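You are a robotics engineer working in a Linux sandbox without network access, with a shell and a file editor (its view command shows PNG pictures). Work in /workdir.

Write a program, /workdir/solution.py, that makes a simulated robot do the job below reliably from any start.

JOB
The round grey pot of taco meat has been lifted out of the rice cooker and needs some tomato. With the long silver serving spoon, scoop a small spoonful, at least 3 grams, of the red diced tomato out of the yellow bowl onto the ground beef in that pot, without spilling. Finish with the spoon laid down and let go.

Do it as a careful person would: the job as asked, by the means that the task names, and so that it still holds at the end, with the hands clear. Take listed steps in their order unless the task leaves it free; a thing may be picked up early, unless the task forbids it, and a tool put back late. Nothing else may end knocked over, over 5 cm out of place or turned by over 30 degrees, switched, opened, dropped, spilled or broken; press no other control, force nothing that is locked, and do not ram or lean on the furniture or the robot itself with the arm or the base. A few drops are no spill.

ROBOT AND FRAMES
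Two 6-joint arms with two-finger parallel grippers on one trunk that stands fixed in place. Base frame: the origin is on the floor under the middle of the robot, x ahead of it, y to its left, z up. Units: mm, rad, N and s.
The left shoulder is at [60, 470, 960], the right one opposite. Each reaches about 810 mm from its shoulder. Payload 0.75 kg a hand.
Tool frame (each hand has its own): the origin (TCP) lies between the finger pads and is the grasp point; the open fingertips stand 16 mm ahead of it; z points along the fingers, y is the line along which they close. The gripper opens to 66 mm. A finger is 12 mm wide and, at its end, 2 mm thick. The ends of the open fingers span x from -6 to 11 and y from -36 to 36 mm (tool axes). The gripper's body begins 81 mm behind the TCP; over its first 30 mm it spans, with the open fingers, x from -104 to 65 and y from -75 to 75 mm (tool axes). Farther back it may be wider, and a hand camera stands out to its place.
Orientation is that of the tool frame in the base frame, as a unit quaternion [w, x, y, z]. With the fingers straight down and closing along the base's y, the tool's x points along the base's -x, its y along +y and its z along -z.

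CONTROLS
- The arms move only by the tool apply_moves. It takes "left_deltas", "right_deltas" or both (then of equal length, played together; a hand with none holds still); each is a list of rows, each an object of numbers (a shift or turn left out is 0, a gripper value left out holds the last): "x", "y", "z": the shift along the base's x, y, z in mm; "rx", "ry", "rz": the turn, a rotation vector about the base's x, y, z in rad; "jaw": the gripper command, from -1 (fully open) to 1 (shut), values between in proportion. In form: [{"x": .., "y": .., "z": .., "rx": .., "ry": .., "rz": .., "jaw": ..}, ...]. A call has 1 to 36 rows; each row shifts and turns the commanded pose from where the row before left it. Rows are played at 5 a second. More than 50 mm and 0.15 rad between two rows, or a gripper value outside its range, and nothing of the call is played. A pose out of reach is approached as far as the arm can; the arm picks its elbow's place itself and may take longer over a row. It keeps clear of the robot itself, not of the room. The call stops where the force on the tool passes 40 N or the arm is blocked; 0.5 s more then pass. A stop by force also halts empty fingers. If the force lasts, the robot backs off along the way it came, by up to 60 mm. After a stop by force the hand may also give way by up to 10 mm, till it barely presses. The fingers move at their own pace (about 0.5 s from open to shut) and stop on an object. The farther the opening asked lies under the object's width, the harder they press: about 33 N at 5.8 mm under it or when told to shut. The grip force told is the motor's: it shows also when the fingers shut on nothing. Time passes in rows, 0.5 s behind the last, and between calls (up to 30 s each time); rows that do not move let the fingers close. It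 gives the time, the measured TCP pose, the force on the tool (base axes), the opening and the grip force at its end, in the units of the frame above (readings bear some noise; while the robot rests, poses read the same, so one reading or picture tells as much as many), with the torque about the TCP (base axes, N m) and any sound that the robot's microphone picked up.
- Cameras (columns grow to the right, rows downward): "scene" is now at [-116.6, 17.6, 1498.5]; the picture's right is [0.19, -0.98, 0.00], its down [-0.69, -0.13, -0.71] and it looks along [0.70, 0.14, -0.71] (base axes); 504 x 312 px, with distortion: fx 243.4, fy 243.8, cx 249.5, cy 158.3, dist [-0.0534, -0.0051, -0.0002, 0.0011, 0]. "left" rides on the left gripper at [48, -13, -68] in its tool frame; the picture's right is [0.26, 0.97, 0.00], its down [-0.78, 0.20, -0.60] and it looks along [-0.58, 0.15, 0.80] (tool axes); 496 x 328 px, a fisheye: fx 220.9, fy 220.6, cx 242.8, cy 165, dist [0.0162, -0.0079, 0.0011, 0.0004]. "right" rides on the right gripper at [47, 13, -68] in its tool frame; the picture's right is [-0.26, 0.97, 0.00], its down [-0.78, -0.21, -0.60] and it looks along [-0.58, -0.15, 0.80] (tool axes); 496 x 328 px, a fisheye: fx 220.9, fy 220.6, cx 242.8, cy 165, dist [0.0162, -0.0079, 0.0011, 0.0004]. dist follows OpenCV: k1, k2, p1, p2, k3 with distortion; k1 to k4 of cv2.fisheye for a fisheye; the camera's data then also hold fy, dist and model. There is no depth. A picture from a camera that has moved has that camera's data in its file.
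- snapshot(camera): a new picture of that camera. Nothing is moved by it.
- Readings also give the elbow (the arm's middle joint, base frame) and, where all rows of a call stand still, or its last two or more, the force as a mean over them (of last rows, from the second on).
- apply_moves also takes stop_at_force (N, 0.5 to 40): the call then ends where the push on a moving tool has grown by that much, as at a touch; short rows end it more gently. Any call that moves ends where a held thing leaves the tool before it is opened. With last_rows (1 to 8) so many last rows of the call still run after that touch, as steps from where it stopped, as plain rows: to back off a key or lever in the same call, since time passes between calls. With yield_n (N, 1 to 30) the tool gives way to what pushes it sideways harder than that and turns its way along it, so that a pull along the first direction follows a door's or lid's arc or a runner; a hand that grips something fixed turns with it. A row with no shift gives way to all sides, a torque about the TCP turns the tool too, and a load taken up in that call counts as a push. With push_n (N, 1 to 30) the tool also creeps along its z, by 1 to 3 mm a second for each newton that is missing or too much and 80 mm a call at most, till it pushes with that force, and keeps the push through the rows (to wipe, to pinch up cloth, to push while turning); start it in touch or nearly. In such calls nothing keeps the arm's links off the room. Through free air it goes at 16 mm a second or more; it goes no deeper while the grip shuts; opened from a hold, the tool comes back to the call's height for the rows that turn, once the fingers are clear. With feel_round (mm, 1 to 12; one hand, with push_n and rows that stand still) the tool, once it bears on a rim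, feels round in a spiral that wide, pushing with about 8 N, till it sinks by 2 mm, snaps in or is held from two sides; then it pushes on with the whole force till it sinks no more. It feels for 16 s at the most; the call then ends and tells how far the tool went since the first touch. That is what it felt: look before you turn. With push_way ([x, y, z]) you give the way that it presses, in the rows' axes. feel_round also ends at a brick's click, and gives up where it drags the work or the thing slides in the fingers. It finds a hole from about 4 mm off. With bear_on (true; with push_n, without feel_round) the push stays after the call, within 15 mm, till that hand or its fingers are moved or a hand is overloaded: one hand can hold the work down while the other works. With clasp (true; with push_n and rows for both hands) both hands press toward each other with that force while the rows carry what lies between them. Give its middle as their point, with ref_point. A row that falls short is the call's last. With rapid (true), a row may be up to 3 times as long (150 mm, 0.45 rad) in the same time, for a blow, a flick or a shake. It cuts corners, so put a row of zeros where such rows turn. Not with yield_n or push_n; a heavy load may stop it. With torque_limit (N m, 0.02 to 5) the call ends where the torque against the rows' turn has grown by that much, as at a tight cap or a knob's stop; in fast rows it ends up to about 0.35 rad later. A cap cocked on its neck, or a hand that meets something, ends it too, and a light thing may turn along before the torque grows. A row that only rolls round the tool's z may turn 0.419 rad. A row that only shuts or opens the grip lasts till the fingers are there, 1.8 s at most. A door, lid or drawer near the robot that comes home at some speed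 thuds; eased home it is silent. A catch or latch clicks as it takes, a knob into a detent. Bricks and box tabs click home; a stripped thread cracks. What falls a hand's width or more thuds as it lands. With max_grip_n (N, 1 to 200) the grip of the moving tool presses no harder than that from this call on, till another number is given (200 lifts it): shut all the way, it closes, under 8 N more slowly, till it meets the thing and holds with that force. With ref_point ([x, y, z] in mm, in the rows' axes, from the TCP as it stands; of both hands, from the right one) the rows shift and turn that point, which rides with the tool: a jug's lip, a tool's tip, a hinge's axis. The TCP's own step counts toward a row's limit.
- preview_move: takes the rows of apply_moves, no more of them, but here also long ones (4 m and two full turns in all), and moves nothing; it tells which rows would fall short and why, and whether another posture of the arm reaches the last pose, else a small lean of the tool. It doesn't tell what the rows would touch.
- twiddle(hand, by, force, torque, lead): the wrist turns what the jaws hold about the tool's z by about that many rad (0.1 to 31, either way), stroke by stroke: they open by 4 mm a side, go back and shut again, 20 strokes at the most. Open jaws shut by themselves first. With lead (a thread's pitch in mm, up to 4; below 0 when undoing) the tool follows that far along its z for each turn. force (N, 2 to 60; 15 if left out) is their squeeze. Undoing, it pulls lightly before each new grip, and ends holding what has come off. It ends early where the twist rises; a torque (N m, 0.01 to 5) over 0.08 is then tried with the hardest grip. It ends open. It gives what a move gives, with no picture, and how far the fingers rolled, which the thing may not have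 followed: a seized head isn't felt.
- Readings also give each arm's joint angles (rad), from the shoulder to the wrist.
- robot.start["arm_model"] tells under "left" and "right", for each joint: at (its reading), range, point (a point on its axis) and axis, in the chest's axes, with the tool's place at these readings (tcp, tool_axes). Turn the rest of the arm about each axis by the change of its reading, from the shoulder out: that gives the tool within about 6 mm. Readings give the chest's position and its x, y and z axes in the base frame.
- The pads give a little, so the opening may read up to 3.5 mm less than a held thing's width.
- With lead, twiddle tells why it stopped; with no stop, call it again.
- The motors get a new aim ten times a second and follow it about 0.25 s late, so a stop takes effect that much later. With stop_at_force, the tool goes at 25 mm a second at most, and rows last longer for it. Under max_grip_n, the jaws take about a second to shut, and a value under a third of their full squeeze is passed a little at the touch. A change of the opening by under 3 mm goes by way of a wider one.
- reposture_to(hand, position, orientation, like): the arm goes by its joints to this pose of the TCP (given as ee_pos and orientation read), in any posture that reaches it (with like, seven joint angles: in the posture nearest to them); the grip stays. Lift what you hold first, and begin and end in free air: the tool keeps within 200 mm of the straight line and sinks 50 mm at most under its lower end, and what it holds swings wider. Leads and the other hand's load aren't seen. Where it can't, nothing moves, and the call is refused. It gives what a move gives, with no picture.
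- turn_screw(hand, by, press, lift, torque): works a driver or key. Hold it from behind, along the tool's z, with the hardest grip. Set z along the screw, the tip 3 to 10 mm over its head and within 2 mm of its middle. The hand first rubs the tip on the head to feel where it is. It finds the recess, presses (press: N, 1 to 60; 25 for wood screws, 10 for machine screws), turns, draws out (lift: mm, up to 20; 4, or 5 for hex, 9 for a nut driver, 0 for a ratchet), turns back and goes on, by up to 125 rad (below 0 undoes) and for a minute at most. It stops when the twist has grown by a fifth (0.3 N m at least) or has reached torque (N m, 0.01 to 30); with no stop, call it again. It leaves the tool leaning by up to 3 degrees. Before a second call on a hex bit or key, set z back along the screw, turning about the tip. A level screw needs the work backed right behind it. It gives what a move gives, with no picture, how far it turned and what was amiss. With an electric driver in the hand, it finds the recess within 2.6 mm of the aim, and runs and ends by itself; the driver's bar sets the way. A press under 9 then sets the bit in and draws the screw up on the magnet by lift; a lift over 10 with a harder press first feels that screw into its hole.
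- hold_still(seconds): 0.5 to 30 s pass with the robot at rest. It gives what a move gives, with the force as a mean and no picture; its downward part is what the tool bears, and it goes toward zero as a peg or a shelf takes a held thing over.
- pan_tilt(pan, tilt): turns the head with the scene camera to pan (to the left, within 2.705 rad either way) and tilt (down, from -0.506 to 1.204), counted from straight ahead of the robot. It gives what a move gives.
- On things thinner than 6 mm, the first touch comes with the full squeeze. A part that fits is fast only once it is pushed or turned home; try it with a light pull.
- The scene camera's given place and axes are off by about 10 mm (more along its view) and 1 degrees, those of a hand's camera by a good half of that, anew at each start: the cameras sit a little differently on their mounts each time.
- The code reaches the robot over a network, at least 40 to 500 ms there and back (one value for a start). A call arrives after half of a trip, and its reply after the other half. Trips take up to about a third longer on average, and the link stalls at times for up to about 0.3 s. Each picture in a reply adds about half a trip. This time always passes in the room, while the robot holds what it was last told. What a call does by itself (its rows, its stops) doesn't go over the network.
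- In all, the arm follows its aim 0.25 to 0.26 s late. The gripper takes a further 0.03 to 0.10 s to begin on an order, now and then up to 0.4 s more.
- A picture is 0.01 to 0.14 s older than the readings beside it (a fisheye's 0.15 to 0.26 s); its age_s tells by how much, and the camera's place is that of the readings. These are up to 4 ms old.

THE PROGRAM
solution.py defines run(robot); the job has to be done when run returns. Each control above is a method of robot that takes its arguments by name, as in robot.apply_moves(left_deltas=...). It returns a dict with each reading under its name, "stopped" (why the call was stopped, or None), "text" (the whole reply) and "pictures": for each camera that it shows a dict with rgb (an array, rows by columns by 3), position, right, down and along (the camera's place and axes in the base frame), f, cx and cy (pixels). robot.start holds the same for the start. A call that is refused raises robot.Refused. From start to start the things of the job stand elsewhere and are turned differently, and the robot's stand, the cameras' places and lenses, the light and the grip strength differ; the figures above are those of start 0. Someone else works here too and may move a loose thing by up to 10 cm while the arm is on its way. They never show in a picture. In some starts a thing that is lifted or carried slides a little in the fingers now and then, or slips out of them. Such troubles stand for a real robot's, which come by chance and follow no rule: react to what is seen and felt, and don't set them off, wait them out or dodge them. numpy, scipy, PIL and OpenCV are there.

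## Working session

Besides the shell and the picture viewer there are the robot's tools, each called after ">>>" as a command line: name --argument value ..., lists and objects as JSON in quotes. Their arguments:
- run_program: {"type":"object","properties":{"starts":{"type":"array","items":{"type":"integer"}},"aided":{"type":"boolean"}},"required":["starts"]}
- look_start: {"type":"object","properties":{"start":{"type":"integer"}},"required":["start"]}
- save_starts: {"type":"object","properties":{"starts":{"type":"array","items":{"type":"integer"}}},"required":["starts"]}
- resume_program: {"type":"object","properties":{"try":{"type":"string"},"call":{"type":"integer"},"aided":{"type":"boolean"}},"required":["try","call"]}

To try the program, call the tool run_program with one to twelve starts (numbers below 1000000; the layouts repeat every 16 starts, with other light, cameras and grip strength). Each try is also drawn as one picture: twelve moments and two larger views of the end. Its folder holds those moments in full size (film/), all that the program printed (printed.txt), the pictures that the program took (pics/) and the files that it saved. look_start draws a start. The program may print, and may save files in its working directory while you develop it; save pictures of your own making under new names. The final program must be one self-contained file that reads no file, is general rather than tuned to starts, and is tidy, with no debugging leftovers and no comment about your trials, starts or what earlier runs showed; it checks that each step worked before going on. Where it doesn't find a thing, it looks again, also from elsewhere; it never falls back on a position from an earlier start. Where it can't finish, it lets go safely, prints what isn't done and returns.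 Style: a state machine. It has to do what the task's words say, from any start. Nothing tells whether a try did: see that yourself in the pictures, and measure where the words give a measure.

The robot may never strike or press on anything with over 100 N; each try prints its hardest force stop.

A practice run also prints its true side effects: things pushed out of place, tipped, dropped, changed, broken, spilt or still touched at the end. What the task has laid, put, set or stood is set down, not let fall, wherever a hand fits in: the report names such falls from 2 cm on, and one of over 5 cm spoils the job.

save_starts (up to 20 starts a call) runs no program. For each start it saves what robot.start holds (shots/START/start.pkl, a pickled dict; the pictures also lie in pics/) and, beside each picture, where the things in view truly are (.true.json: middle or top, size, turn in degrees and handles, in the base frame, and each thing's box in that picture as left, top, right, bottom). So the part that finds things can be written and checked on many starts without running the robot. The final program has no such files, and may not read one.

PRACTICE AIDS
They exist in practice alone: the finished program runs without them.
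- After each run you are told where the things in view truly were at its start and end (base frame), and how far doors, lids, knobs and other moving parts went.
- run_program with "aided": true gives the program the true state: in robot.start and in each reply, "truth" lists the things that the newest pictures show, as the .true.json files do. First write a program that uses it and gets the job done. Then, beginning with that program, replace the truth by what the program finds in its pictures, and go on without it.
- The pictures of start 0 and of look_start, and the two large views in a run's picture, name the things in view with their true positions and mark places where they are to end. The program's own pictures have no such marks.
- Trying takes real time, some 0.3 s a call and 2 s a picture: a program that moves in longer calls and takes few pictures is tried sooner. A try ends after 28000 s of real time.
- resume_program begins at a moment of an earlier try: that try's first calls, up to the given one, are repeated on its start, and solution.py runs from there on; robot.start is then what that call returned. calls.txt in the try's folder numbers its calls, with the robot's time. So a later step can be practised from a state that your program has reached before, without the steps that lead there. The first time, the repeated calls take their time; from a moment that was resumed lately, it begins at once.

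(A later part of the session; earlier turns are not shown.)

View /workdir/my/all_right_0.png

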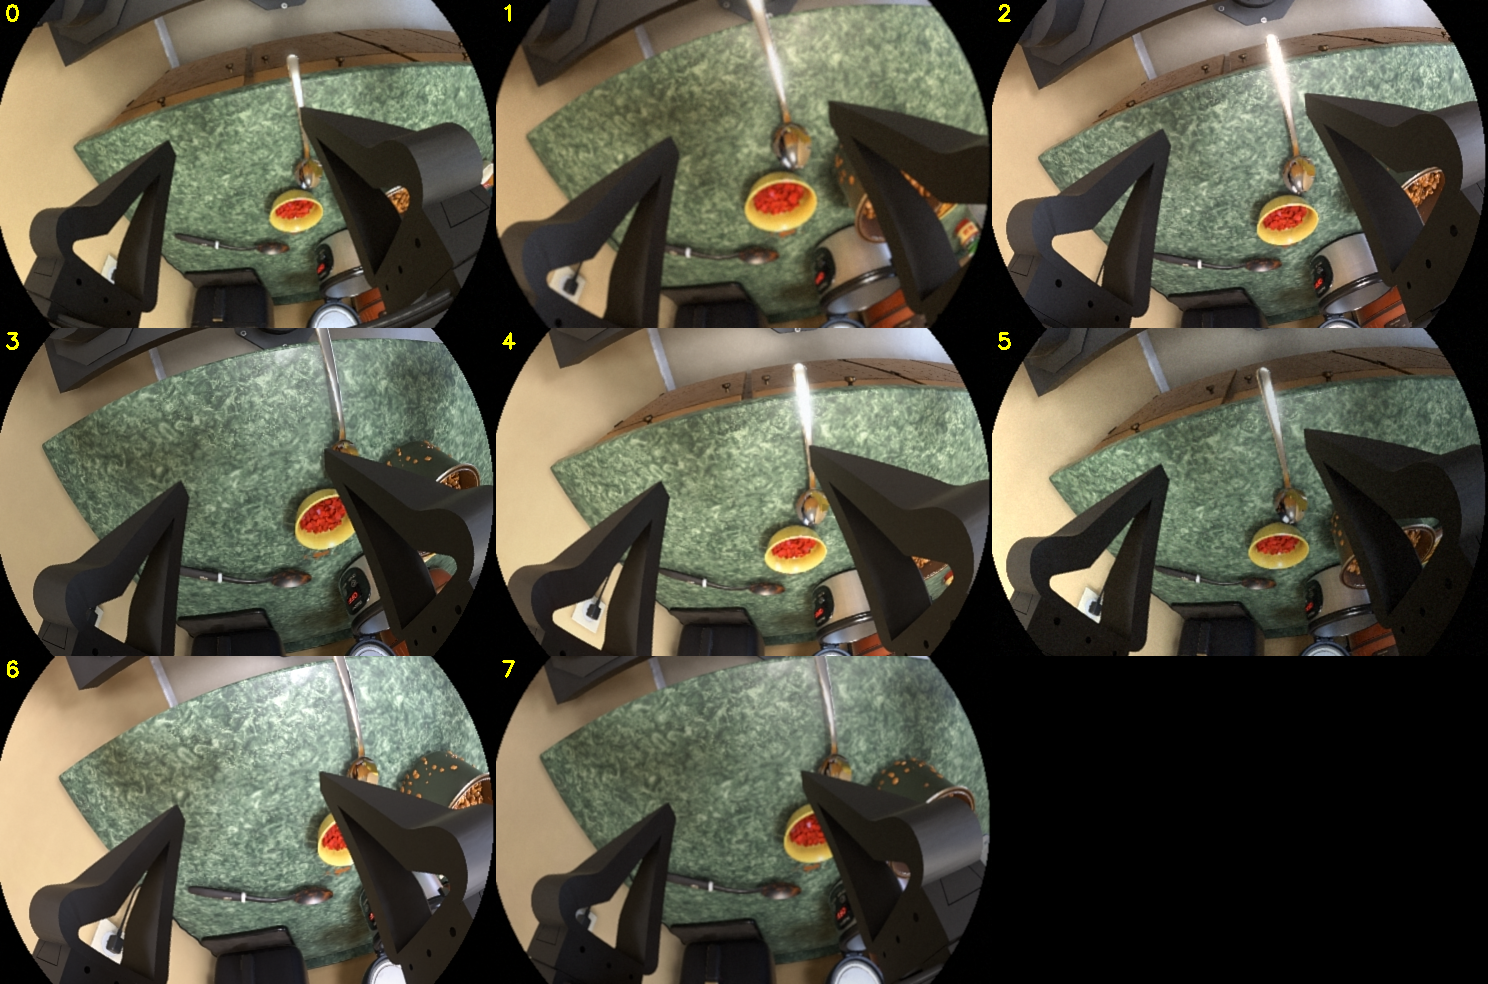

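```bash
cd /workdir && cat > my/base.py <<'EOF'
import numpy as np, cv2, pickle, os, time
from scipy.spatial.transform import Rotation as Rot
np.set_printoptions(precision=1, suppress=True, linewidth=160)
DOWN = np.diag([-1., 1., -1.])
def rx(a): return Rot.from_rotvec([np.radians(a),0,0]).as_matrix()
def ry(a): return Rot.from_rotvec([0,np.radians(a),0]).as_matrix()
def rz(a): return Rot.from_rotvec([0,0,np.radians(a)]).as_matrix()
def qmat(q): return Rot.from_quat([q[1],q[2],q[3],q[0]]).as_matrix()
def rvec(R): return Rot.from_matrix(R).as_rotvec()
class Ex:
    def __init__(s, robot):
        s.r=robot; s.last=robot.start; s.log=[]
        s.cmd={h:s.pose(h) for h in('left','right')}
    def pose(s,h): return np.array(s.last[h+'_ee_pos'],float), qmat(s.last[h+'_orientation'])
    def rows(s,h,way,step=40,ang=0.12):
        p,R=s.cmd[h]; rows=[]
        for P,Q in way:
            P=np.array(P,float); d=P-p; w=rvec(Q@R.T)
            n=max(1,int(np.ceil(max(np.linalg.norm(d)/step,np.linalg.norm(w)/ang))))
            rows+=[dict(zip(('x','y','z','rx','ry','rz'),map(float,np.r_[d,w]/n))) for _ in range(n)]
            p,R=P,Q
        s.cmd[h]=(p,R); return rows
    def go(s,h,P,Q,step=40,ang=0.12,**kw): return s.path(h,[(P,Q)],step,ang,**kw)
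    def path(s,h,way,step=40,ang=0.12,**kw):
        rows=s.rows(h,way,step,ang)
        for i in range(0,len(rows),36):
            s.last=s.r.apply_moves(**{h+'_deltas':rows[i:i+36]},**kw)
            if s.last['stopped']: print('STOPPED',s.last['stopped']); break
        s.tell(h); return s.last
    def tell(s,h):
        p,R=s.pose(h)
        print(f"t={s.last['time_s']:.1f}",h,'cmd',s.cmd[h][0],'err',p-s.cmd[h][0],'rot',np.degrees(rvec(R@s.cmd[h][1].T)),'F',s.last[h+'_wrist_force'],'open',s.last[h+'_opening'],s.last[h+'_grip_force'],'pics',list(s.last.get('pictures',{})))
    def jaw(s,h,j,**kw):
        s.last=s.r.apply_moves(**{h+'_deltas':[{'jaw':j},{},{}]},**kw); s.tell(h)
    def snap(s,c,tag=''):
        r=s.r.snapshot(camera=c); r['tag']=tag; r['cam']=c; r['state']={k:v for k,v in s.last.items() if k not in('pictures','truth')}
        s.log.append(r); return r
    def truth(s,r): return {t['name']:t for t in (r['truth']['things'] if isinstance(r['truth'],dict) else r['truth'])}
    def save(s): pickle.dump(s.log,open('log.pkl','wb'))
EOF
cat > my/e1.py <<'EOF'
def run(robot):
    e=Ex(robot); print(os.getcwd())
    T=e.truth(robot.start)
    sp=np.array(T['serving spoon']['centre']); b=np.array(T['tomato bowl']['centre']); pot=np.array(T['inner pot']['centre'])
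    r=e.go('left',[300,330,1150],DOWN); print(r['text']); print(r.keys())
    e.go('right',[300,-400,1150],DOWN)
    r=e.snap('scene'); print(r['text']); print(r.keys())
    e.go('right',sp+[-20,0,150],DOWN); e.snap('right')
    e.go('right',sp+[-20,0,110],ry(30)@DOWN); e.snap('right')
    e.go('right',sp+[60,0,60],ry(25)@DOWN); e.snap('right')
    e.go('right',sp+[60,0,120],ry(25)@DOWN)
    e.go('right',b+[-30,-10,100],ry(10)@DOWN); e.snap('right')
    e.go('right',b+[-50,-10,60],DOWN); e.snap('right')
    e.go('right',b+[-50,-10,160],DOWN)
    e.go('right',sp+[30,-130,130],rz(90)@DOWN)
    e.go('right',sp+[30,-130,35],rz(90)@ry(-25)@DOWN); e.snap('right')
    e.go('right',sp+[80,-60,30],rz(90)@ry(-30)@DOWN); e.snap('right')
    e.go('right',sp+[80,-160,30],rz(90)@ry(-30)@DOWN)
    e.go('right',b+[-30,-120,15],rz(75)@ry(-30)@DOWN); e.snap('right')
    e.go('right',b+[-130,-120,200],rz(45)@DOWN)
    e.go('right',pot+[-70,-70,160],rz(45)@DOWN); e.snap('right')
    e.go('right',sp+[-60,0,200],DOWN)
    e.go('right',sp+[-60,0,50],DOWN);  e.snap('right')
    e.jaw('right',0.5); e.snap('right')
    e.save()
EOF
cat my/base.py my/e1.py > solution.py
```

```text
(no output)
```

>>> run_program --starts '[0]' --aided true

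```text
start 0: the program ran to its end; ended at 36 s after 31 calls; force stops 0; side effects: none; picture: runs/003_start0/film.png
truly, at the start (base frame, mm): serving spoon middle [440.0, -143.0, 910.0], turned 0.0 degrees; tomato bowl middle [620.0, -180.0, 926.0], turned -90.0 degrees; inner pot middle [596.0, 17.0, 962.0], turned 12.0 degrees
truly, at the end (base frame, mm): serving spoon middle [440.0, -143.0, 910.0], turned 0.0 degrees; tomato bowl middle [620.0, -180.0, 926.0], turned -90.0 degrees; inner pot middle [596.0, 17.0, 962.0], turned 12.0 degrees; packet drawer middle [546.0, -439.0, 742.0], slid to 0.0 (shut 0.0, open 340.0); linen drawer middle [546.0, -16.0, 742.0], slid to 0.0 (shut 0.0, open 340.0); small bowl middle [670.0, 445.0, 920.0], turned -90.0 degrees
truly, parts that move: linen drawer slides from 0 (shut) to 340 (open) mm: 0 at the start, 0 to 0 on the way, 0 at the end; lid release button slides from 0 (shut) to 4 (open) mm: -0 at the start, -0 to -0 on the way, -0 at the end; packet drawer slides from 0 (shut) to 340 (open) mm: 0 at the start, 0 to 0 on the way, 0 at the end; cook button slides from 0 (shut) to 2 (open) mm: -0 at the start, -0 to -0 on the way, -0 at the end
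joint angles', 'right_elbow', "left joints allow a turn about the tool's z of", 'chest position', 'chest axes', 'head pan, tilt', 'truth', 'pictures'])
t=3.9 right cmd [ 300. -400. 1150.] err [3.  1.3 0.2] rot [-0.1  0.9  0.1] F [11.4, 3.7, 10.3] open 66.0 0.0 pics []
taken
dict_keys(['stopped', 'text', 'taken', 'truth', 'pictures', 'tag', 'cam', 'state'])
t=6.5 right cmd [ 420. -143. 1060.] err [-1.9 -6.6  0.5] rot [0.  0.2 0. ] F [-15.9, -14.7, -11.4] open 66.0 0.1 pics []
t=8.6 right cmd [ 420. -143. 1020.] err [-2.8 -1.9  4.7] rot [ 0. -5.  0.] F [-24.0, -16.5, -9.2] open 66.0 0.0 pics []
t=9.8 right cmd [ 500. -143.  970.] err [-75.1  -1.7  48.6] rot [ 0.2 -0.7 -0.5] F [1.9, 0.9, 4.3] open 66.0 0.1 pics []
t=11.2 right cmd [ 500. -143. 1030.] err [-75.5  -2.4 -14.3] rot [ 0.  -0.3 -0.5] F [6.3, 4.6, 3.0] open 66.0 0.0 pics []
t=12.5 right cmd [ 590. -190. 1026.] err [-124.2   21.    -7.2] rot [ 0.8  7.1 -0.4] F [-10.2, -5.8, -2.3] open 66.0 0.1 pics []
t=14.1 right cmd [ 570. -190.  986.] err [-121.8   18.6  -22.1] rot [-0.1  8.8 -0.5] F [20.1, 13.6, 1.8] open 66.0 0.0 pics []
t=15.8 right cmd [ 570. -190. 1086.] err [-122.4   17.7   -8.1] rot [ 0.8  7.  -0.1] F [-20.6, -14.7, -10.9] open 66.0 0.1 pics []
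t=19.3 right cmd [ 470. -273. 1040.] err [-120.5   21.3  -13.3] rot [-7.5  3.1 -0.6] F [13.7, 10.6, 4.6] open 66.0 0.1 pics []
t=20.8 right cmd [ 470. -273.  945.] err [-124.3   18.3  -11.8] rot [-7.4  2.6  0.8] F [12.6, 5.8, 0.1] open 66.0 0.1 pics []
t=22.6 right cmd [ 520. -203.  940.] err [-126.9   16.2   -7.1] rot [-7.   1.7  0.5] F [-11.9, -8.3, -0.5] open 66.0 0.1 pics []
t=24.2 right cmd [ 520. -303.  940.] err [-121.5   19.7  -12.9] rot [-7.1  2.4  0.7] F [14.8, 5.3, -2.4] open 66.0 0.0 pics []
t=25.6 right cmd [ 590. -300.  941.] err [-128.2   18.9   -6.7] rot [-5.9  3.8  1. ] F [-14.6, -4.6, 0.0] open 66.0 0.0 pics []
t=28.1 right cmd [ 490. -300. 1126.] err [-121.3   18.8   -9.7] rot [-3.9  6.3  0.1] F [-8.8, -6.2, -9.3] open 66.0 0.0 pics []
t=29.8 right cmd [ 526.  -53. 1122.] err [-138.4  -93.4   -4.5] rot [-4.   5.8  0. ] F [-1.0, -1.1, 2.6] open 66.0 0.1 pics []
t=32.2 right cmd [ 380. -143. 1110.] err [-137.6  -92.3   -8.6] rot [-0.3  6.9 -0.1] F [10.1, 9.2, 7.2] open 66.0 0.0 pics []
t=33.8 right cmd [ 380. -143.  960.] err [-140.9  -95.1   -0.5] rot [ 0.8  5.8 -0.2] F [0.6, 2.1, 6.3] open 66.0 0.0 pics []
t=35.9 right cmd [ 380. -143.  960.] err [-141.5  -95.4   -3.7] rot [ 0.9  6.1 -0.2] F [-3.7, -3.0, 1.4] open 16.9 0.1 pics []
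```

```bash
cd /workdir && ls -R runs/003_start0 | head -60; head -c 5000 runs/003_start0/printed.txt; cat runs/003_start0/calls.txt | cut -c1-300
```

```text
runs/003_start0:
calls.txt
film
film.png
log.pkl
pics
printed.txt
solution.py

runs/003_start0/film:
00_0s.png
01_4s.png
02_4s.png
03_10s.png
04_16s.png
05_16s.png
06_21s.png
07_21s.png
08_28s.png
09_34s.png
10_34s.png
11_36s.png

runs/003_start0/pics:
000_left.json
000_left.png
000_right.json
000_right.png
000_scene.json
000_scene.png
003_scene.json
003_scene.png
005_right.json
005_right.png
007_right.json
007_right.png
010_right.json
010_right.png
013_right.json
013_right.png
015_right.json
015_right.png
021_right.json
021_right.png
023_right.json
023_right.png
026_right.json
026_right.png
030_right.json
030_right.png
034_right.json
034_right.png
036_right.json
036_right.png
/workdir/runs/003_start0
t=2.0 left cmd [ 300.  330. 1150.] err [ 5.2 -2.5  3.2] rot [-0.3  0.3 -0.2] F [11.5, -7.7, 7.5] open 66.0 0.0 pics []
time_s: 2.0
left_ee_pos: [305.2, 327.5, 1153.2]
left_orientation: [-0.003, 0.002, 1.0, -0.003]
left_wrist_force: [11.5, -7.7, 7.5]
left_moment: [-0.14, -0.35, 0.07]
left_opening: 66.0
left_grip_force: 0.0
left_joint angles: [0.522, -0.206, 0.0, 1.482, 0.007, 1.868, 0.52]
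left_elbow: [57.0, 471.2, 1265.9]
right_ee_pos: [285.0, -210.5, 1165.9]
right_orientation: [-0.003, -0.001, 1.0, -0.004]
right_wrist_force: [-0.6, -2.1, -1.3]
right_moment: [0.05, 0.09, 0.07]
right_opening: 66.0
right_grip_force: 0.0
right_joint angles: [0.857, 0.019, 0.0, 1.189, 0.0, 1.944, 0.855]
right_elbow: [103.0, -421.0, 1259.1]
left joints allow a turn about the tool's z of: [3.491, -2.443]
chest position: [-0.0, 0.0, 959.9]
chest axes: [[1.0, 0.0, 0.0], [0.0, 1.0, 0.0], [0.0, 0.0, 1.0]]
head pan, tilt: [0.192, 0.784]
dict_keys(['stopped', 'text', 'time_s', 'left_ee_pos', 'left_orientation', 'left_wrist_force', 'left_moment', 'left_opening', 'left_grip_force', 'left_joint angles', 'left_elbow', 'right_ee_pos', 'right_orientation', 'right_wrist_force', 'right_moment', 'right_opening', 'right_grip_force', 'right_joint angles', 'right_elbow', "left joints allow a turn about the tool's z of", 'chest position', 'chest axes', 'head pan, tilt', 'truth', 'pictures'])
t=3.9 right cmd [ 300. -400. 1150.] err [3.  1.3 0.2] rot [-0.1  0.9  0.1] F [11.4, 3.7, 10.3] open 66.0 0.0 pics []
taken
dict_keys(['stopped', 'text', 'taken', 'truth', 'pictures', 'tag', 'cam', 'state'])
t=6.5 right cmd [ 420. -143. 1060.] err [-1.9 -6.6  0.5] rot [0.  0.2 0. ] F [-15.9, -14.7, -11.4] open 66.0 0.1 pics []
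t=8.6 right cmd [ 420. -143. 1020.] err [-2.8 -1.9  4.7] rot [ 0. -5.  0.] F [-24.0, -16.5, -9.2] open 66.0 0.0 pics []
t=9.8 right cmd [ 500. -143.  970.] err [-75.1  -1.7  48.6] rot [ 0.2 -0.7 -0.5] F [1.9, 0.9, 4.3] open 66.0 0.1 pics []
t=11.2 right cmd [ 500. -143. 1030.] err [-75.5  -2.4 -14.3] rot [ 0.  -0.3 -0.5] F [6.3, 4.6, 3.0] open 66.0 0.0 pics []
t=12.5 right cmd [ 590. -190. 1026.] err [-124.2   21.    -7.2] rot [ 0.8  7.1 -0.4] F [-10.2, -5.8, -2.3] open 66.0 0.1 pics []
t=14.1 right cmd [ 570. -190.  986.] err [-121.8   18.6  -22.1] rot [-0.1  8.8 -0.5] F [20.1, 13.6, 1.8] open 66.0 0.0 pics []
t=15.8 right cmd [ 570. -190. 1086.] err [-122.4   17.7   -8.1] rot [ 0.8  7.  -0.1] F [-20.6, -14.7, -10.9] open 66.0 0.1 pics []
t=19.3 right cmd [ 470. -273. 1040.] err [-120.5   21.3  -13.3] rot [-7.5  3.1 -0.6] F [13.7, 10.6, 4.6] open 66.0 0.1 pics []
t=20.8 right cmd [ 470. -273.  945.] err [-124.3   18.3  -11.8] rot [-7.4  2.6  0.8] F [12.6, 5.8, 0.1] open 66.0 0.1 pics []
t=22.6 right cmd [ 520. -203.  940.] err [-126.9   16.2   -7.1] rot [-7.   1.7  0.5] F [-11.9, -8.3, -0.5] open 66.0 0.1 pics []
t=24.2 right cmd [ 520. -303.  940.] err [-121.5   19.7  -12.9] rot [-7.1  2.4  0.7] F [14.8, 5.3, -2.4] open 66.0 0.0 pics []
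t=25.6 right cmd [ 590. -300.  941.] err [-128.2   18.9   -6.7] rot [-5.9  3.8  1. ] F [-14.6, -4.6, 0.0] open 66.0 0.0 pics []
t=28.1 right cmd [ 490. -300. 1126.] err [-121.3   18.8   -9.7] rot [-3.9  6.3  0.1] F [-8.8, -6.2, -9.3] open 66.0 0.0 pics []
t=29.8 right cmd [ 526.  -53. 1122.] err [-138.4  -93.4   -4.5] rot [-4.   5.8  0. ] F [-1.0, -1.1, 2.6] open 66.0 0.1 pics []
t=32.2 right cmd [ 380. -143. 1110.] err [-137.6  -92.3   -8.6] rot [-0.3  6.9 -0.1] F [10.1, 9.2, 7.2] open 66.0 0.0 pics []
t=33.8 right cmd [ 380. -143.  960.] err [-140.9  -95.1   -0.5] rot [ 0.8  5.8 -0.2] F [0.6, 2.1, 6.3] open 66.0 0.0 pics []
t=35.9 right cmd [ 380. -143.  960.] err [-141.5  -95.4   -3.7] rot [ 0.9  6.1 -0.2] F [-3.7, -3.0, 1.4] open 16.9 0.1 pics []
1 2.0 s apply_moves
2 3.9 s apply_moves
3 4.1 s snapshot
4 6.5 s apply_moves
5 6.8 s snapshot
6 8.6 s apply_moves
7 8.8 s snapshot
8 9.8 s apply_moves
9 10.1 s snapshot
10 11.2 s apply_moves
11 12.5 s apply_moves
12 12.8 s snapshot
13 14.1 s apply_moves
14 14.3 s snapshot
15 15.8 s apply_moves
16 19.3 s apply_moves
17 20.8 s apply_moves
18 21.0 s snapshot
19 22.6 s apply_moves
20 22.8 s snapshot
21 24.2 s apply_moves
22 25.6 s apply_moves
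23 25.8 s snapshot
24 28.1 s apply_moves
25 29.8 s apply_moves
26 30.0 s snapshot
27 32.2 s apply_moves
28 33.8 s apply_moves
29 34.0 s snapshot
30 35.9 s apply_moves
31 36.1 s snapshot
```

View /workdir/runs/003_start0/film.png

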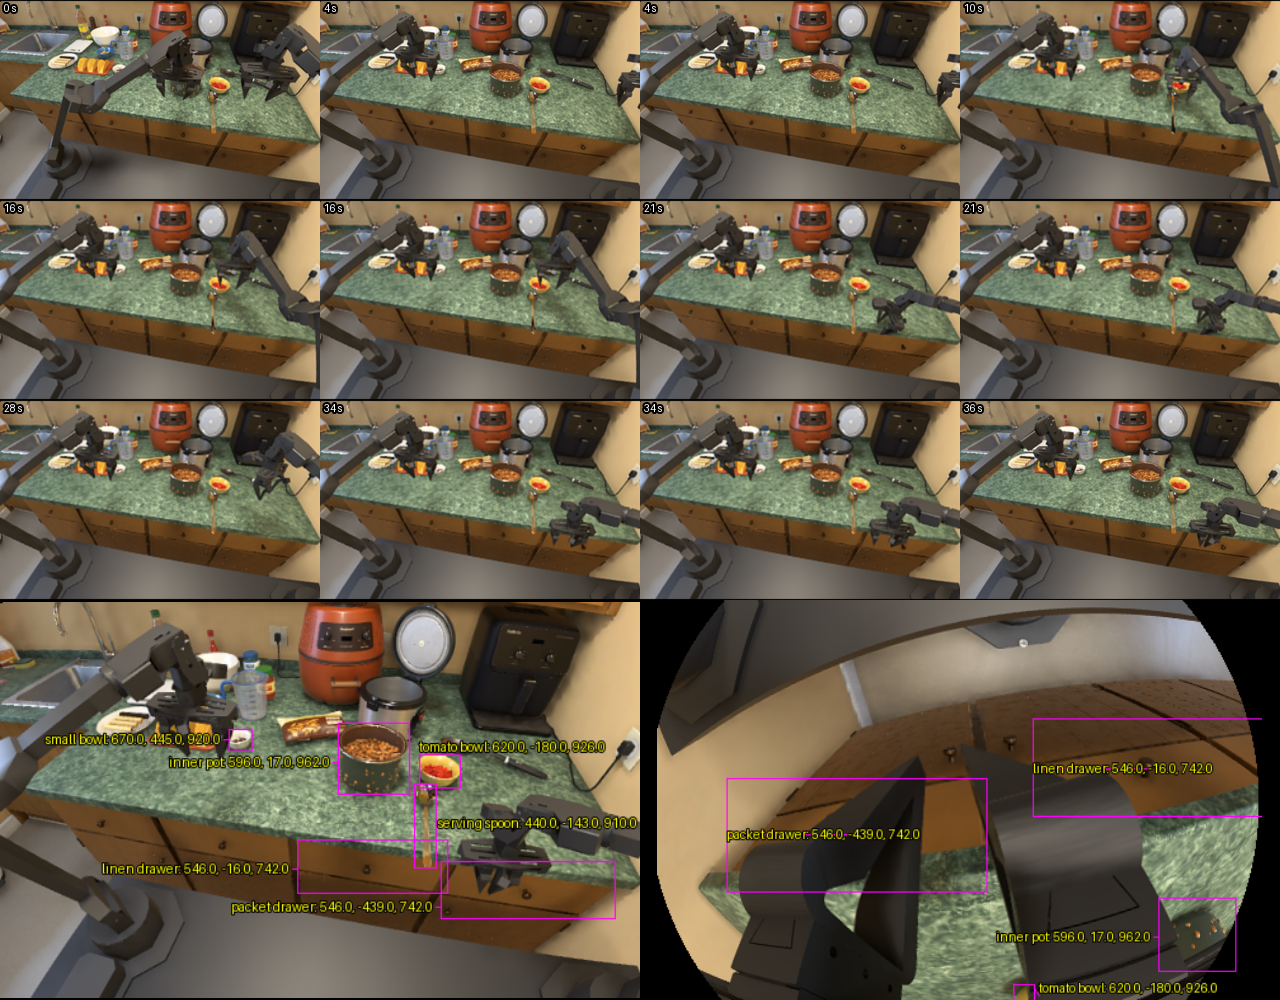

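```bash
cd /workdir && python3 -c "
import pickle,numpy as np,cv2
L=pickle.load(open('runs/003_start0/log.pkl','rb'))
for r in L[1:5]+L[9:10]:
    print([l for l in r['state']['text'].split('\n') if not l.startswith(('left','chest','head'))]);print()
ims=[r['pictures'][r['cam']]['rgb'] for r in L[1:]]
ims.append(ims[0]*0)
cv2.imwrite('my/v.png',np.vstack([np.hstack(ims[r*3:r*3+3]) for r in range(4)])[...,::-1])
"
```

```text
['time_s: 6.5', 'right_ee_pos: [418.1, -149.6, 1060.5]', 'right_orientation: [-0.002, 0.0, 1.0, 0.0]', 'right_wrist_force: [-15.9, -14.7, -11.4]', 'right_moment: [0.12, -0.18, 0.0]', 'right_opening: 66.0', 'right_grip_force: 0.1', 'right_joint angles: [0.728, 0.461, 0.0, 0.916, 0.003, 1.768, 0.73]', 'right_elbow: [198.9, -345.9, 1202.1]', "right joints allow a turn about the tool's z of: [2.269, -3.665]"]

['time_s: 8.6', 'right_ee_pos: [417.2, -144.9, 1024.7]', 'right_orientation: [-0.216, 0.0, 0.976, 0.0]', 'right_wrist_force: [-24.0, -16.5, -9.2]', 'right_moment: [0.16, -0.3, -0.1]', 'right_opening: 66.0', 'right_grip_force: 0.0', 'right_joint angles: [0.635, 0.822, 0.0, 0.463, 0.312, 2.192, 0.773]', 'right_elbow: [270.1, -316.0, 1120.8]', 'right hand out of reach, approached as far as the arm can: row 5 (row 5: joint 5 at its end (1 is at the shoulder); short by 6.0 mm and 0.087 rad)', "right joints allow a turn about the tool's z of: [2.269, -3.84]"]

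['time_s: 9.8', 'right_ee_pos: [424.9, -144.7, 1018.6]', 'right_orientation: [-0.211, 0.004, 0.978, 0.003]', 'right_wrist_force: [1.9, 0.9, 4.3]', 'right_moment: [-0.15, 0.29, 0.11]', 'right_opening: 66.0', 'right_grip_force: 0.1', 'right_joint angles: [0.627, 0.853, 0.0, 0.419, 0.311, 2.192, 0.775]', 'right_elbow: [275.1, -315.0, 1112.0]', 'right hand out of reach, approached as far as the arm can: row 1 (row 1: joint 5 at its end (1 is at the shoulder); short by 23.0 mm and 0.017 rad)', "right joints allow a turn about the tool's z of: [2.269, -3.665]"]

['time_s: 12.5', 'right_ee_pos: [465.8, -169.0, 1018.8]', 'right_orientation: [-0.149, 0.003, 0.989, 0.007]', 'right_wrist_force: [-10.2, -5.8, -2.3]', 'right_moment: [0.23, -0.21, -0.07]', 'right_opening: 66.0', 'right_grip_force: 0.1', 'right_joint angles: [0.571, 0.92, 0.0, 0.258, 0.213, 2.199, 0.681]', 'right_elbow: [290.9, -321.9, 1095.1]', 'right hand out of reach, approached as far as the arm can: row 2 (row 2: joint 5 at its end (1 is at the shoulder); short by 19.0 mm and 0.052 rad)', "right joints allow a turn about the tool's z of: [2.269, -3.665]"]

['time_s: 29.8', 'right_ee_pos: [387.6, -146.4, 1117.5]', 'right_orientation: [-0.06, -0.382, 0.922, -0.013]', 'right_wrist_force: [-1.0, -1.1, 2.6]', 'right_moment: [-0.18, 0.17, 0.05]', 'right_opening: 66.0', 'right_grip_force: 0.1', 'right_joint angles: [0.77, 0.616, 0.0, 0.449, 0.024, 2.197, -0.002]', 'right_elbow: [219.1, -314.9, 1170.1]', 'right hand out of reach, approached as far as the arm can: row 4 (row 4: joint 5 at its end (1 is at the shoulder); short by 7.0 mm and 0.0 rad)', "right joints allow a turn about the tool's z of: [2.967, -2.967]"]
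```

View /workdir/my/v.png

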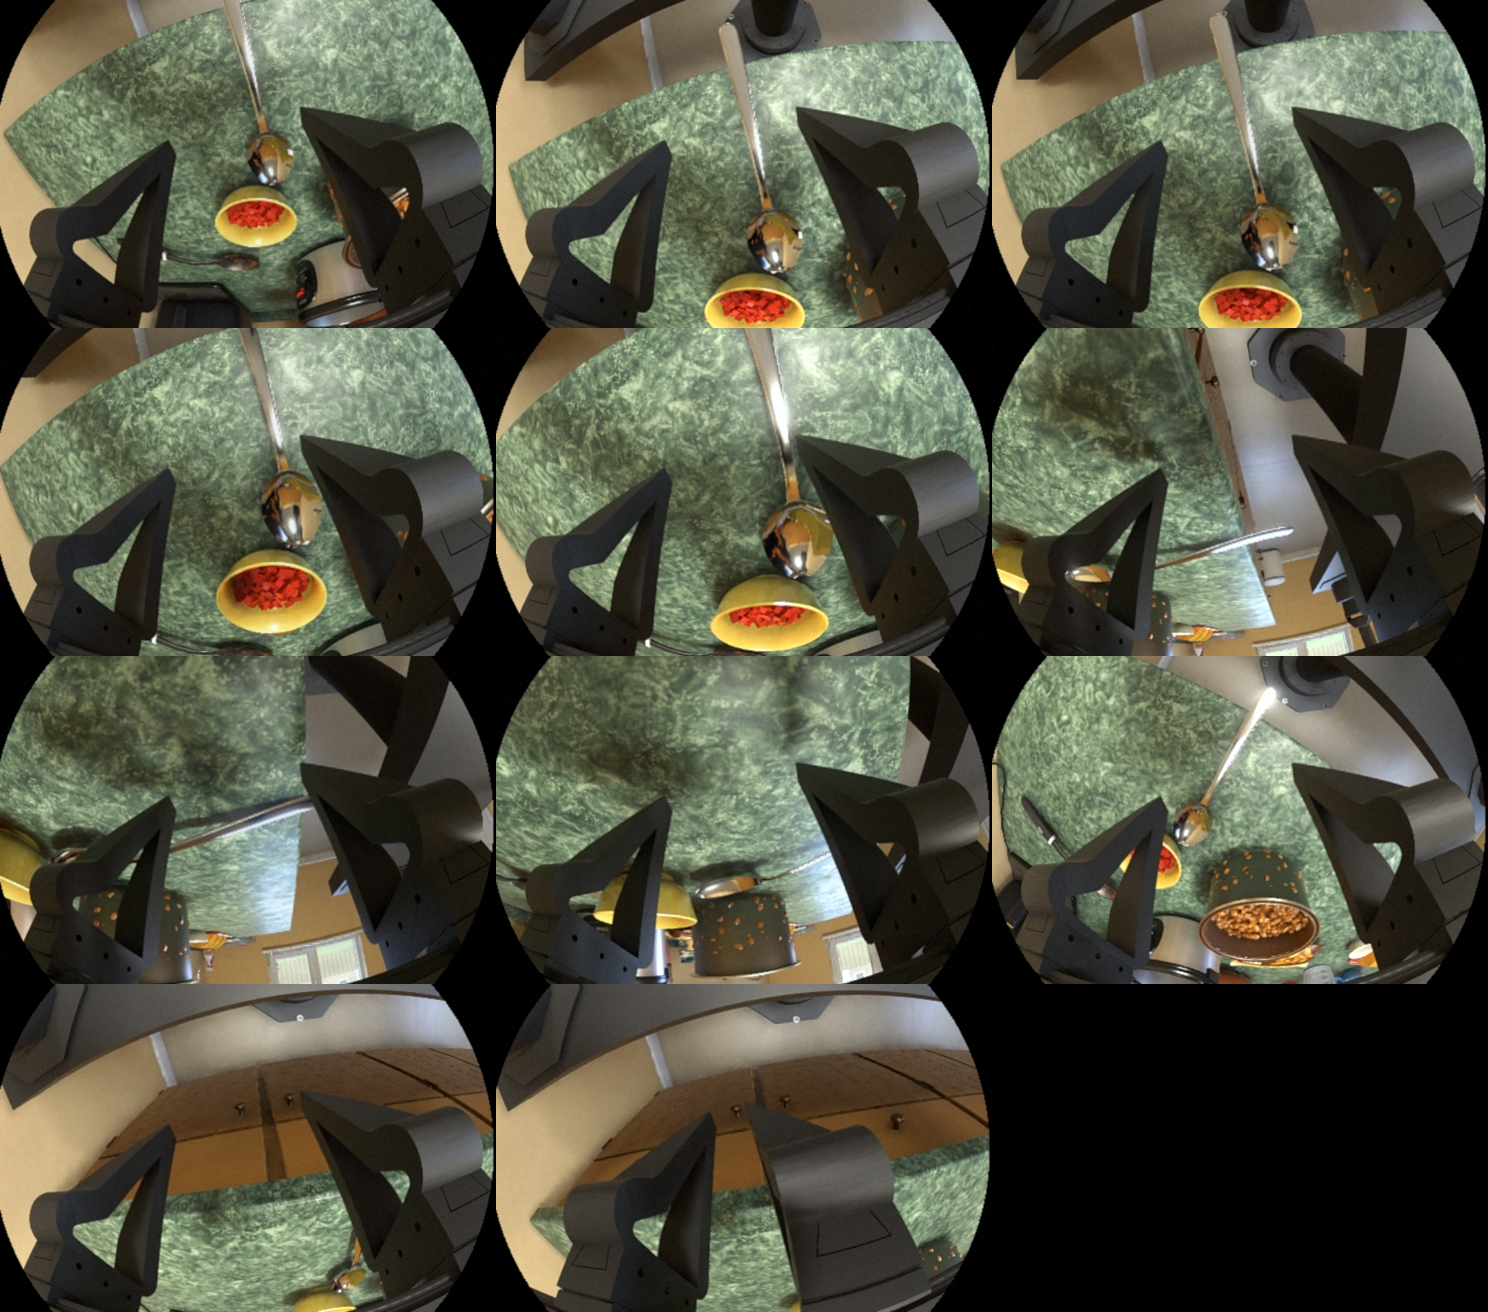

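```bash
cd /workdir && cat >> my/base.py <<'EOF'
class Kin:
    def __init__(s, start, h):
        m=start['arm_model'][h]; s.at=np.array(m['at']); s.rng=np.array(m['range']); s.pt=np.array(m['point'])+start['chest position']
        s.ax=np.array(m['axis']); s.tcp=np.array(m['tcp'])+start['chest position']
        s.R0=Rot.from_matrix(np.array(m['tool_axes']).T).as_matrix()
        s.live=[i for i in range(7) if s.rng[i,1]>s.rng[i,0]]
    def fk(s,q,jac=False):
        R=np.eye(3); t=np.zeros(3); A=[];P=[]
        for i in s.live:
            a=s.ax[i]/np.linalg.norm(s.ax[i]); A.append(R@a); P.append(R@s.pt[i]+t)
            Q=cv2.Rodrigues(a*(q[i]-s.at[i]))[0]
            t=t+R@(s.pt[i]-Q@s.pt[i]); R=R@Q
        p=R@s.tcp+t; R=R@s.R0
        if not jac: return p,R
        A=np.array(A); return p,R,np.hstack([np.cross(A,p-np.array(P)),200*A]).T
    def ik(s,P,Q,q):
        q=np.array(q,float)
        for _ in range(60):
            p,R,J=s.fk(q,True); e=np.r_[P-p,200*rvec(Q@R.T)]
            if np.linalg.norm(e)<0.05: break
            dq=J.T@np.linalg.solve(J@J.T+25*np.eye(6),e)
            q[s.live]+=dq*min(1,0.3/max(abs(dq).max(),1e-9)); q=np.clip(q,s.rng[:,0],s.rng[:,1]); q[3]=max(q[3],0.25)
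        return q,np.linalg.norm(e)
EOF
cat > my/e2.py <<'EOF'
def views(sp,b,pot):
    return [(sp+[-60,0,190],DOWN,1),(sp+[-20,0,110],ry(15)@DOWN,1),(sp+[-70,0,60],ry(20)@DOWN,1),(sp+[10,0,50],ry(15)@DOWN,1),
      (sp+[50,0,45],ry(0)@DOWN,1),(sp+[40,-30,110],DOWN,1),(b+[-50,0,110],rz(20)@ry(-25)@DOWN,1),(b+[-20,0,70],rz(20)@ry(-25)@DOWN,1),
      (b+[-60,-60,120],rz(50)@ry(-20)@DOWN,1),
      (sp+[30,-130,130],rz(90)@DOWN,1),(sp+[70,-100,40],rz(90)@ry(-30)@DOWN,1),(sp+[60,-50,25],rz(90)@ry(-30)@DOWN,1),
      (sp+[0,-50,25],rz(90)@ry(-30)@DOWN,1),(sp+[-80,-50,25],rz(90)@ry(-30)@DOWN,1),(sp+[-20,-140,25],rz(90)@ry(-30)@DOWN,1),
      (sp+[-20,-140,25],rz(90)@ry(-5)@DOWN,1),(sp+[0,-140,35],rz(90)@ry(-50)@DOWN,1),
      (b+[-50,-130,15],rz(70)@ry(-30)@DOWN,1),(b+[-130,-120,150],rz(45)@ry(-20)@DOWN,1),(pot+[-90,-90,150],rz(45)@ry(-30)@DOWN,1),
      (sp+[-60,0,190],DOWN,1),(sp+[-60,0,40],ry(-30)@DOWN,1),(sp+[-60,0,30],ry(-45)@DOWN,1)]
def run(robot):
    e=Ex(robot); k=Kin(robot.start,'right')
    T=e.truth(robot.start)
    sp=np.array(T['serving spoon']['centre']); b=np.array(T['tomato bowl']['centre']); pot=np.array(T['inner pot']['centre'])
    e.go('left',[300,330,1150],DOWN)
    for P,Q,s in views(sp,b,pot):
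        q,err=k.ik(P,Q,e.last['right_joint angles'])
        if err>1: print('skip',P); continue
        r=e.go('right',P,Q)
        print('   dq(mrad)',1000*(np.array(r['right_joint angles'])-q), [l for l in r['text'].split('\n') if 'reach' in l])
        if 'reach' in r['text']: e.cmd['right']=e.pose('right')
        e.last=robot.hold_still(seconds=0.5)
        print('   dq(mrad)',1000*(np.array(e.last['right_joint angles'])-q))
        e.snap('right')
    e.save()
EOF
cat my/base.py my/e2.py > solution.py; python3 -c "
from solution import *
d=pickle.load(open('shots/0/start.pkl','rb')); k=Kin(d,'right'); q=d['right_joint angles']
for P,Q,s in views(np.array([440,-143,910.]),np.array([620,-180,926.]),np.array([596,17,962.])):
    q,err=k.ik(P,Q,q); print(P,np.round(q,2).tolist(),round(err,1))
L=pickle.load(open('runs/003_start0/log.pkl','rb'))
for r in L:
    s=r['state']; p,R=k.fk(s['right_joint angles']); print(p-s['right_ee_pos'],np.degrees(rvec(R@qmat(s['right_orientation']).T)))
"
```

```text
[ 380. -143. 1100.] [0.8, 0.39, 0.0, 0.89, 0.0, 1.86, 0.8] 0.0
[ 420. -143. 1020.] [0.67, 0.66, 0.0, 0.74, 0.17, 1.95, 0.72] 0.0
[ 370. -143.  970.] [0.71, 0.52, 0.0, 1.15, 0.23, 1.73, 0.72] 0.0
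[ 450. -143.  960.] [0.64, 0.76, 0.0, 0.75, 0.16, 1.84, 0.66] 0.0
[ 490. -143.  955.] [0.65, 0.71, 0.0, 0.84, 0.0, 1.59, 0.65] 0.0
[ 480. -173. 1020.] [0.62, 0.6, 0.0, 0.82, 0.0, 1.72, 0.61] 0.0
[ 570. -180. 1036.] [0.54, 0.54, 0.0, 0.93, -0.09, 1.24, 0.21] 0.0
[ 600. -180.  996.] [0.52, 0.65, 0.0, 0.86, -0.08, 1.19, 0.18] 0.0
[ 560. -240. 1046.] [0.37, 0.48, 0.0, 0.97, 0.17, 1.38, -0.51] 0.0
[ 470. -273. 1040.] [0.45, 0.34, 0.0, 1.18, -0.0, 1.63, -1.12] 0.0
[ 510. -243.  950.] [0.28, 0.43, 0.0, 1.42, 0.54, 1.19, -1.48] 0.0
[ 500. -193.  935.] [0.38, 0.47, 0.0, 1.41, 0.54, 1.11, -1.4] 0.0
[ 440. -193.  935.] [0.44, 0.3, 0.0, 1.69, 0.57, 1.0, -1.41] 0.0
[ 360. -193.  935.] [0.53, 0.09, 0.0, 1.99, 0.6, 0.87, -1.38] 0.0
[ 420. -283.  935.] [0.24, 0.15, 0.0, 1.9, 0.6, 1.04, -1.63] 0.0
[ 420. -283.  935.] [0.44, 0.2, 0.0, 1.74, 0.09, 1.17, -1.16] 0.0
[ 440. -283.  945.] [0.09, 0.24, 0.0, 1.9, 0.99, 1.15, -1.99] 0.0
[ 570. -310.  941.] [0.14, 0.48, 0.0, 1.37, 0.52, 1.09, -1.28] 0.0
[ 490. -300. 1076.] [0.31, 0.14, 0.0, 1.38, 0.16, 1.31, -0.49] 0.0
[ 506.  -73. 1112.] [0.72, 0.6, 0.0, 0.59, 0.04, 1.43, -0.07] 0.0
[ 380. -143. 1100.] [0.8, 0.39, 0.0, 0.89, 0.0, 1.86, 0.8] 0.0
[ 380. -143.  950.] [0.98, 0.2, 0.0, 1.78, -0.54, 0.93, 1.26] 0.0
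[ 380. -143.  940.] [1.07, 0.2, 0.0, 1.93, -0.98, 0.84, 1.69] 0.0
[ 0.  -0.  -0.4] [0. 0. 0.]
[ 0.3 -0.2 -0.5] [-0.  -0.  -0.1]
[-0.1 -0.1 -0.8] [-0.  -0.   0.1]
[-0.2  0.3 -0. ] [ 0.1 -0.1 -0. ]
[-0.2  0.1 -0.7] [-0. -0.  0.]
[ 0.2 -0.1  0.5] [-0.  -0.1  0. ]
[ 0.1 -0.4 -0.4] [-0.1  0.  -0.1]
[-0.8  0.2 -0.4] [-0.1  0.2  0. ]
[-0.5  0.6 -0.3] [-0.   0.   0.1]
[ 0.2 -0.2 -0.1] [ 0.  -0.1 -0.1]
[ 0.4 -0.  -0. ] [ 0.1 -0.1 -0. ]
[-0.3 -0.3 -0.1] [-0.1  0.1  0.1]
```

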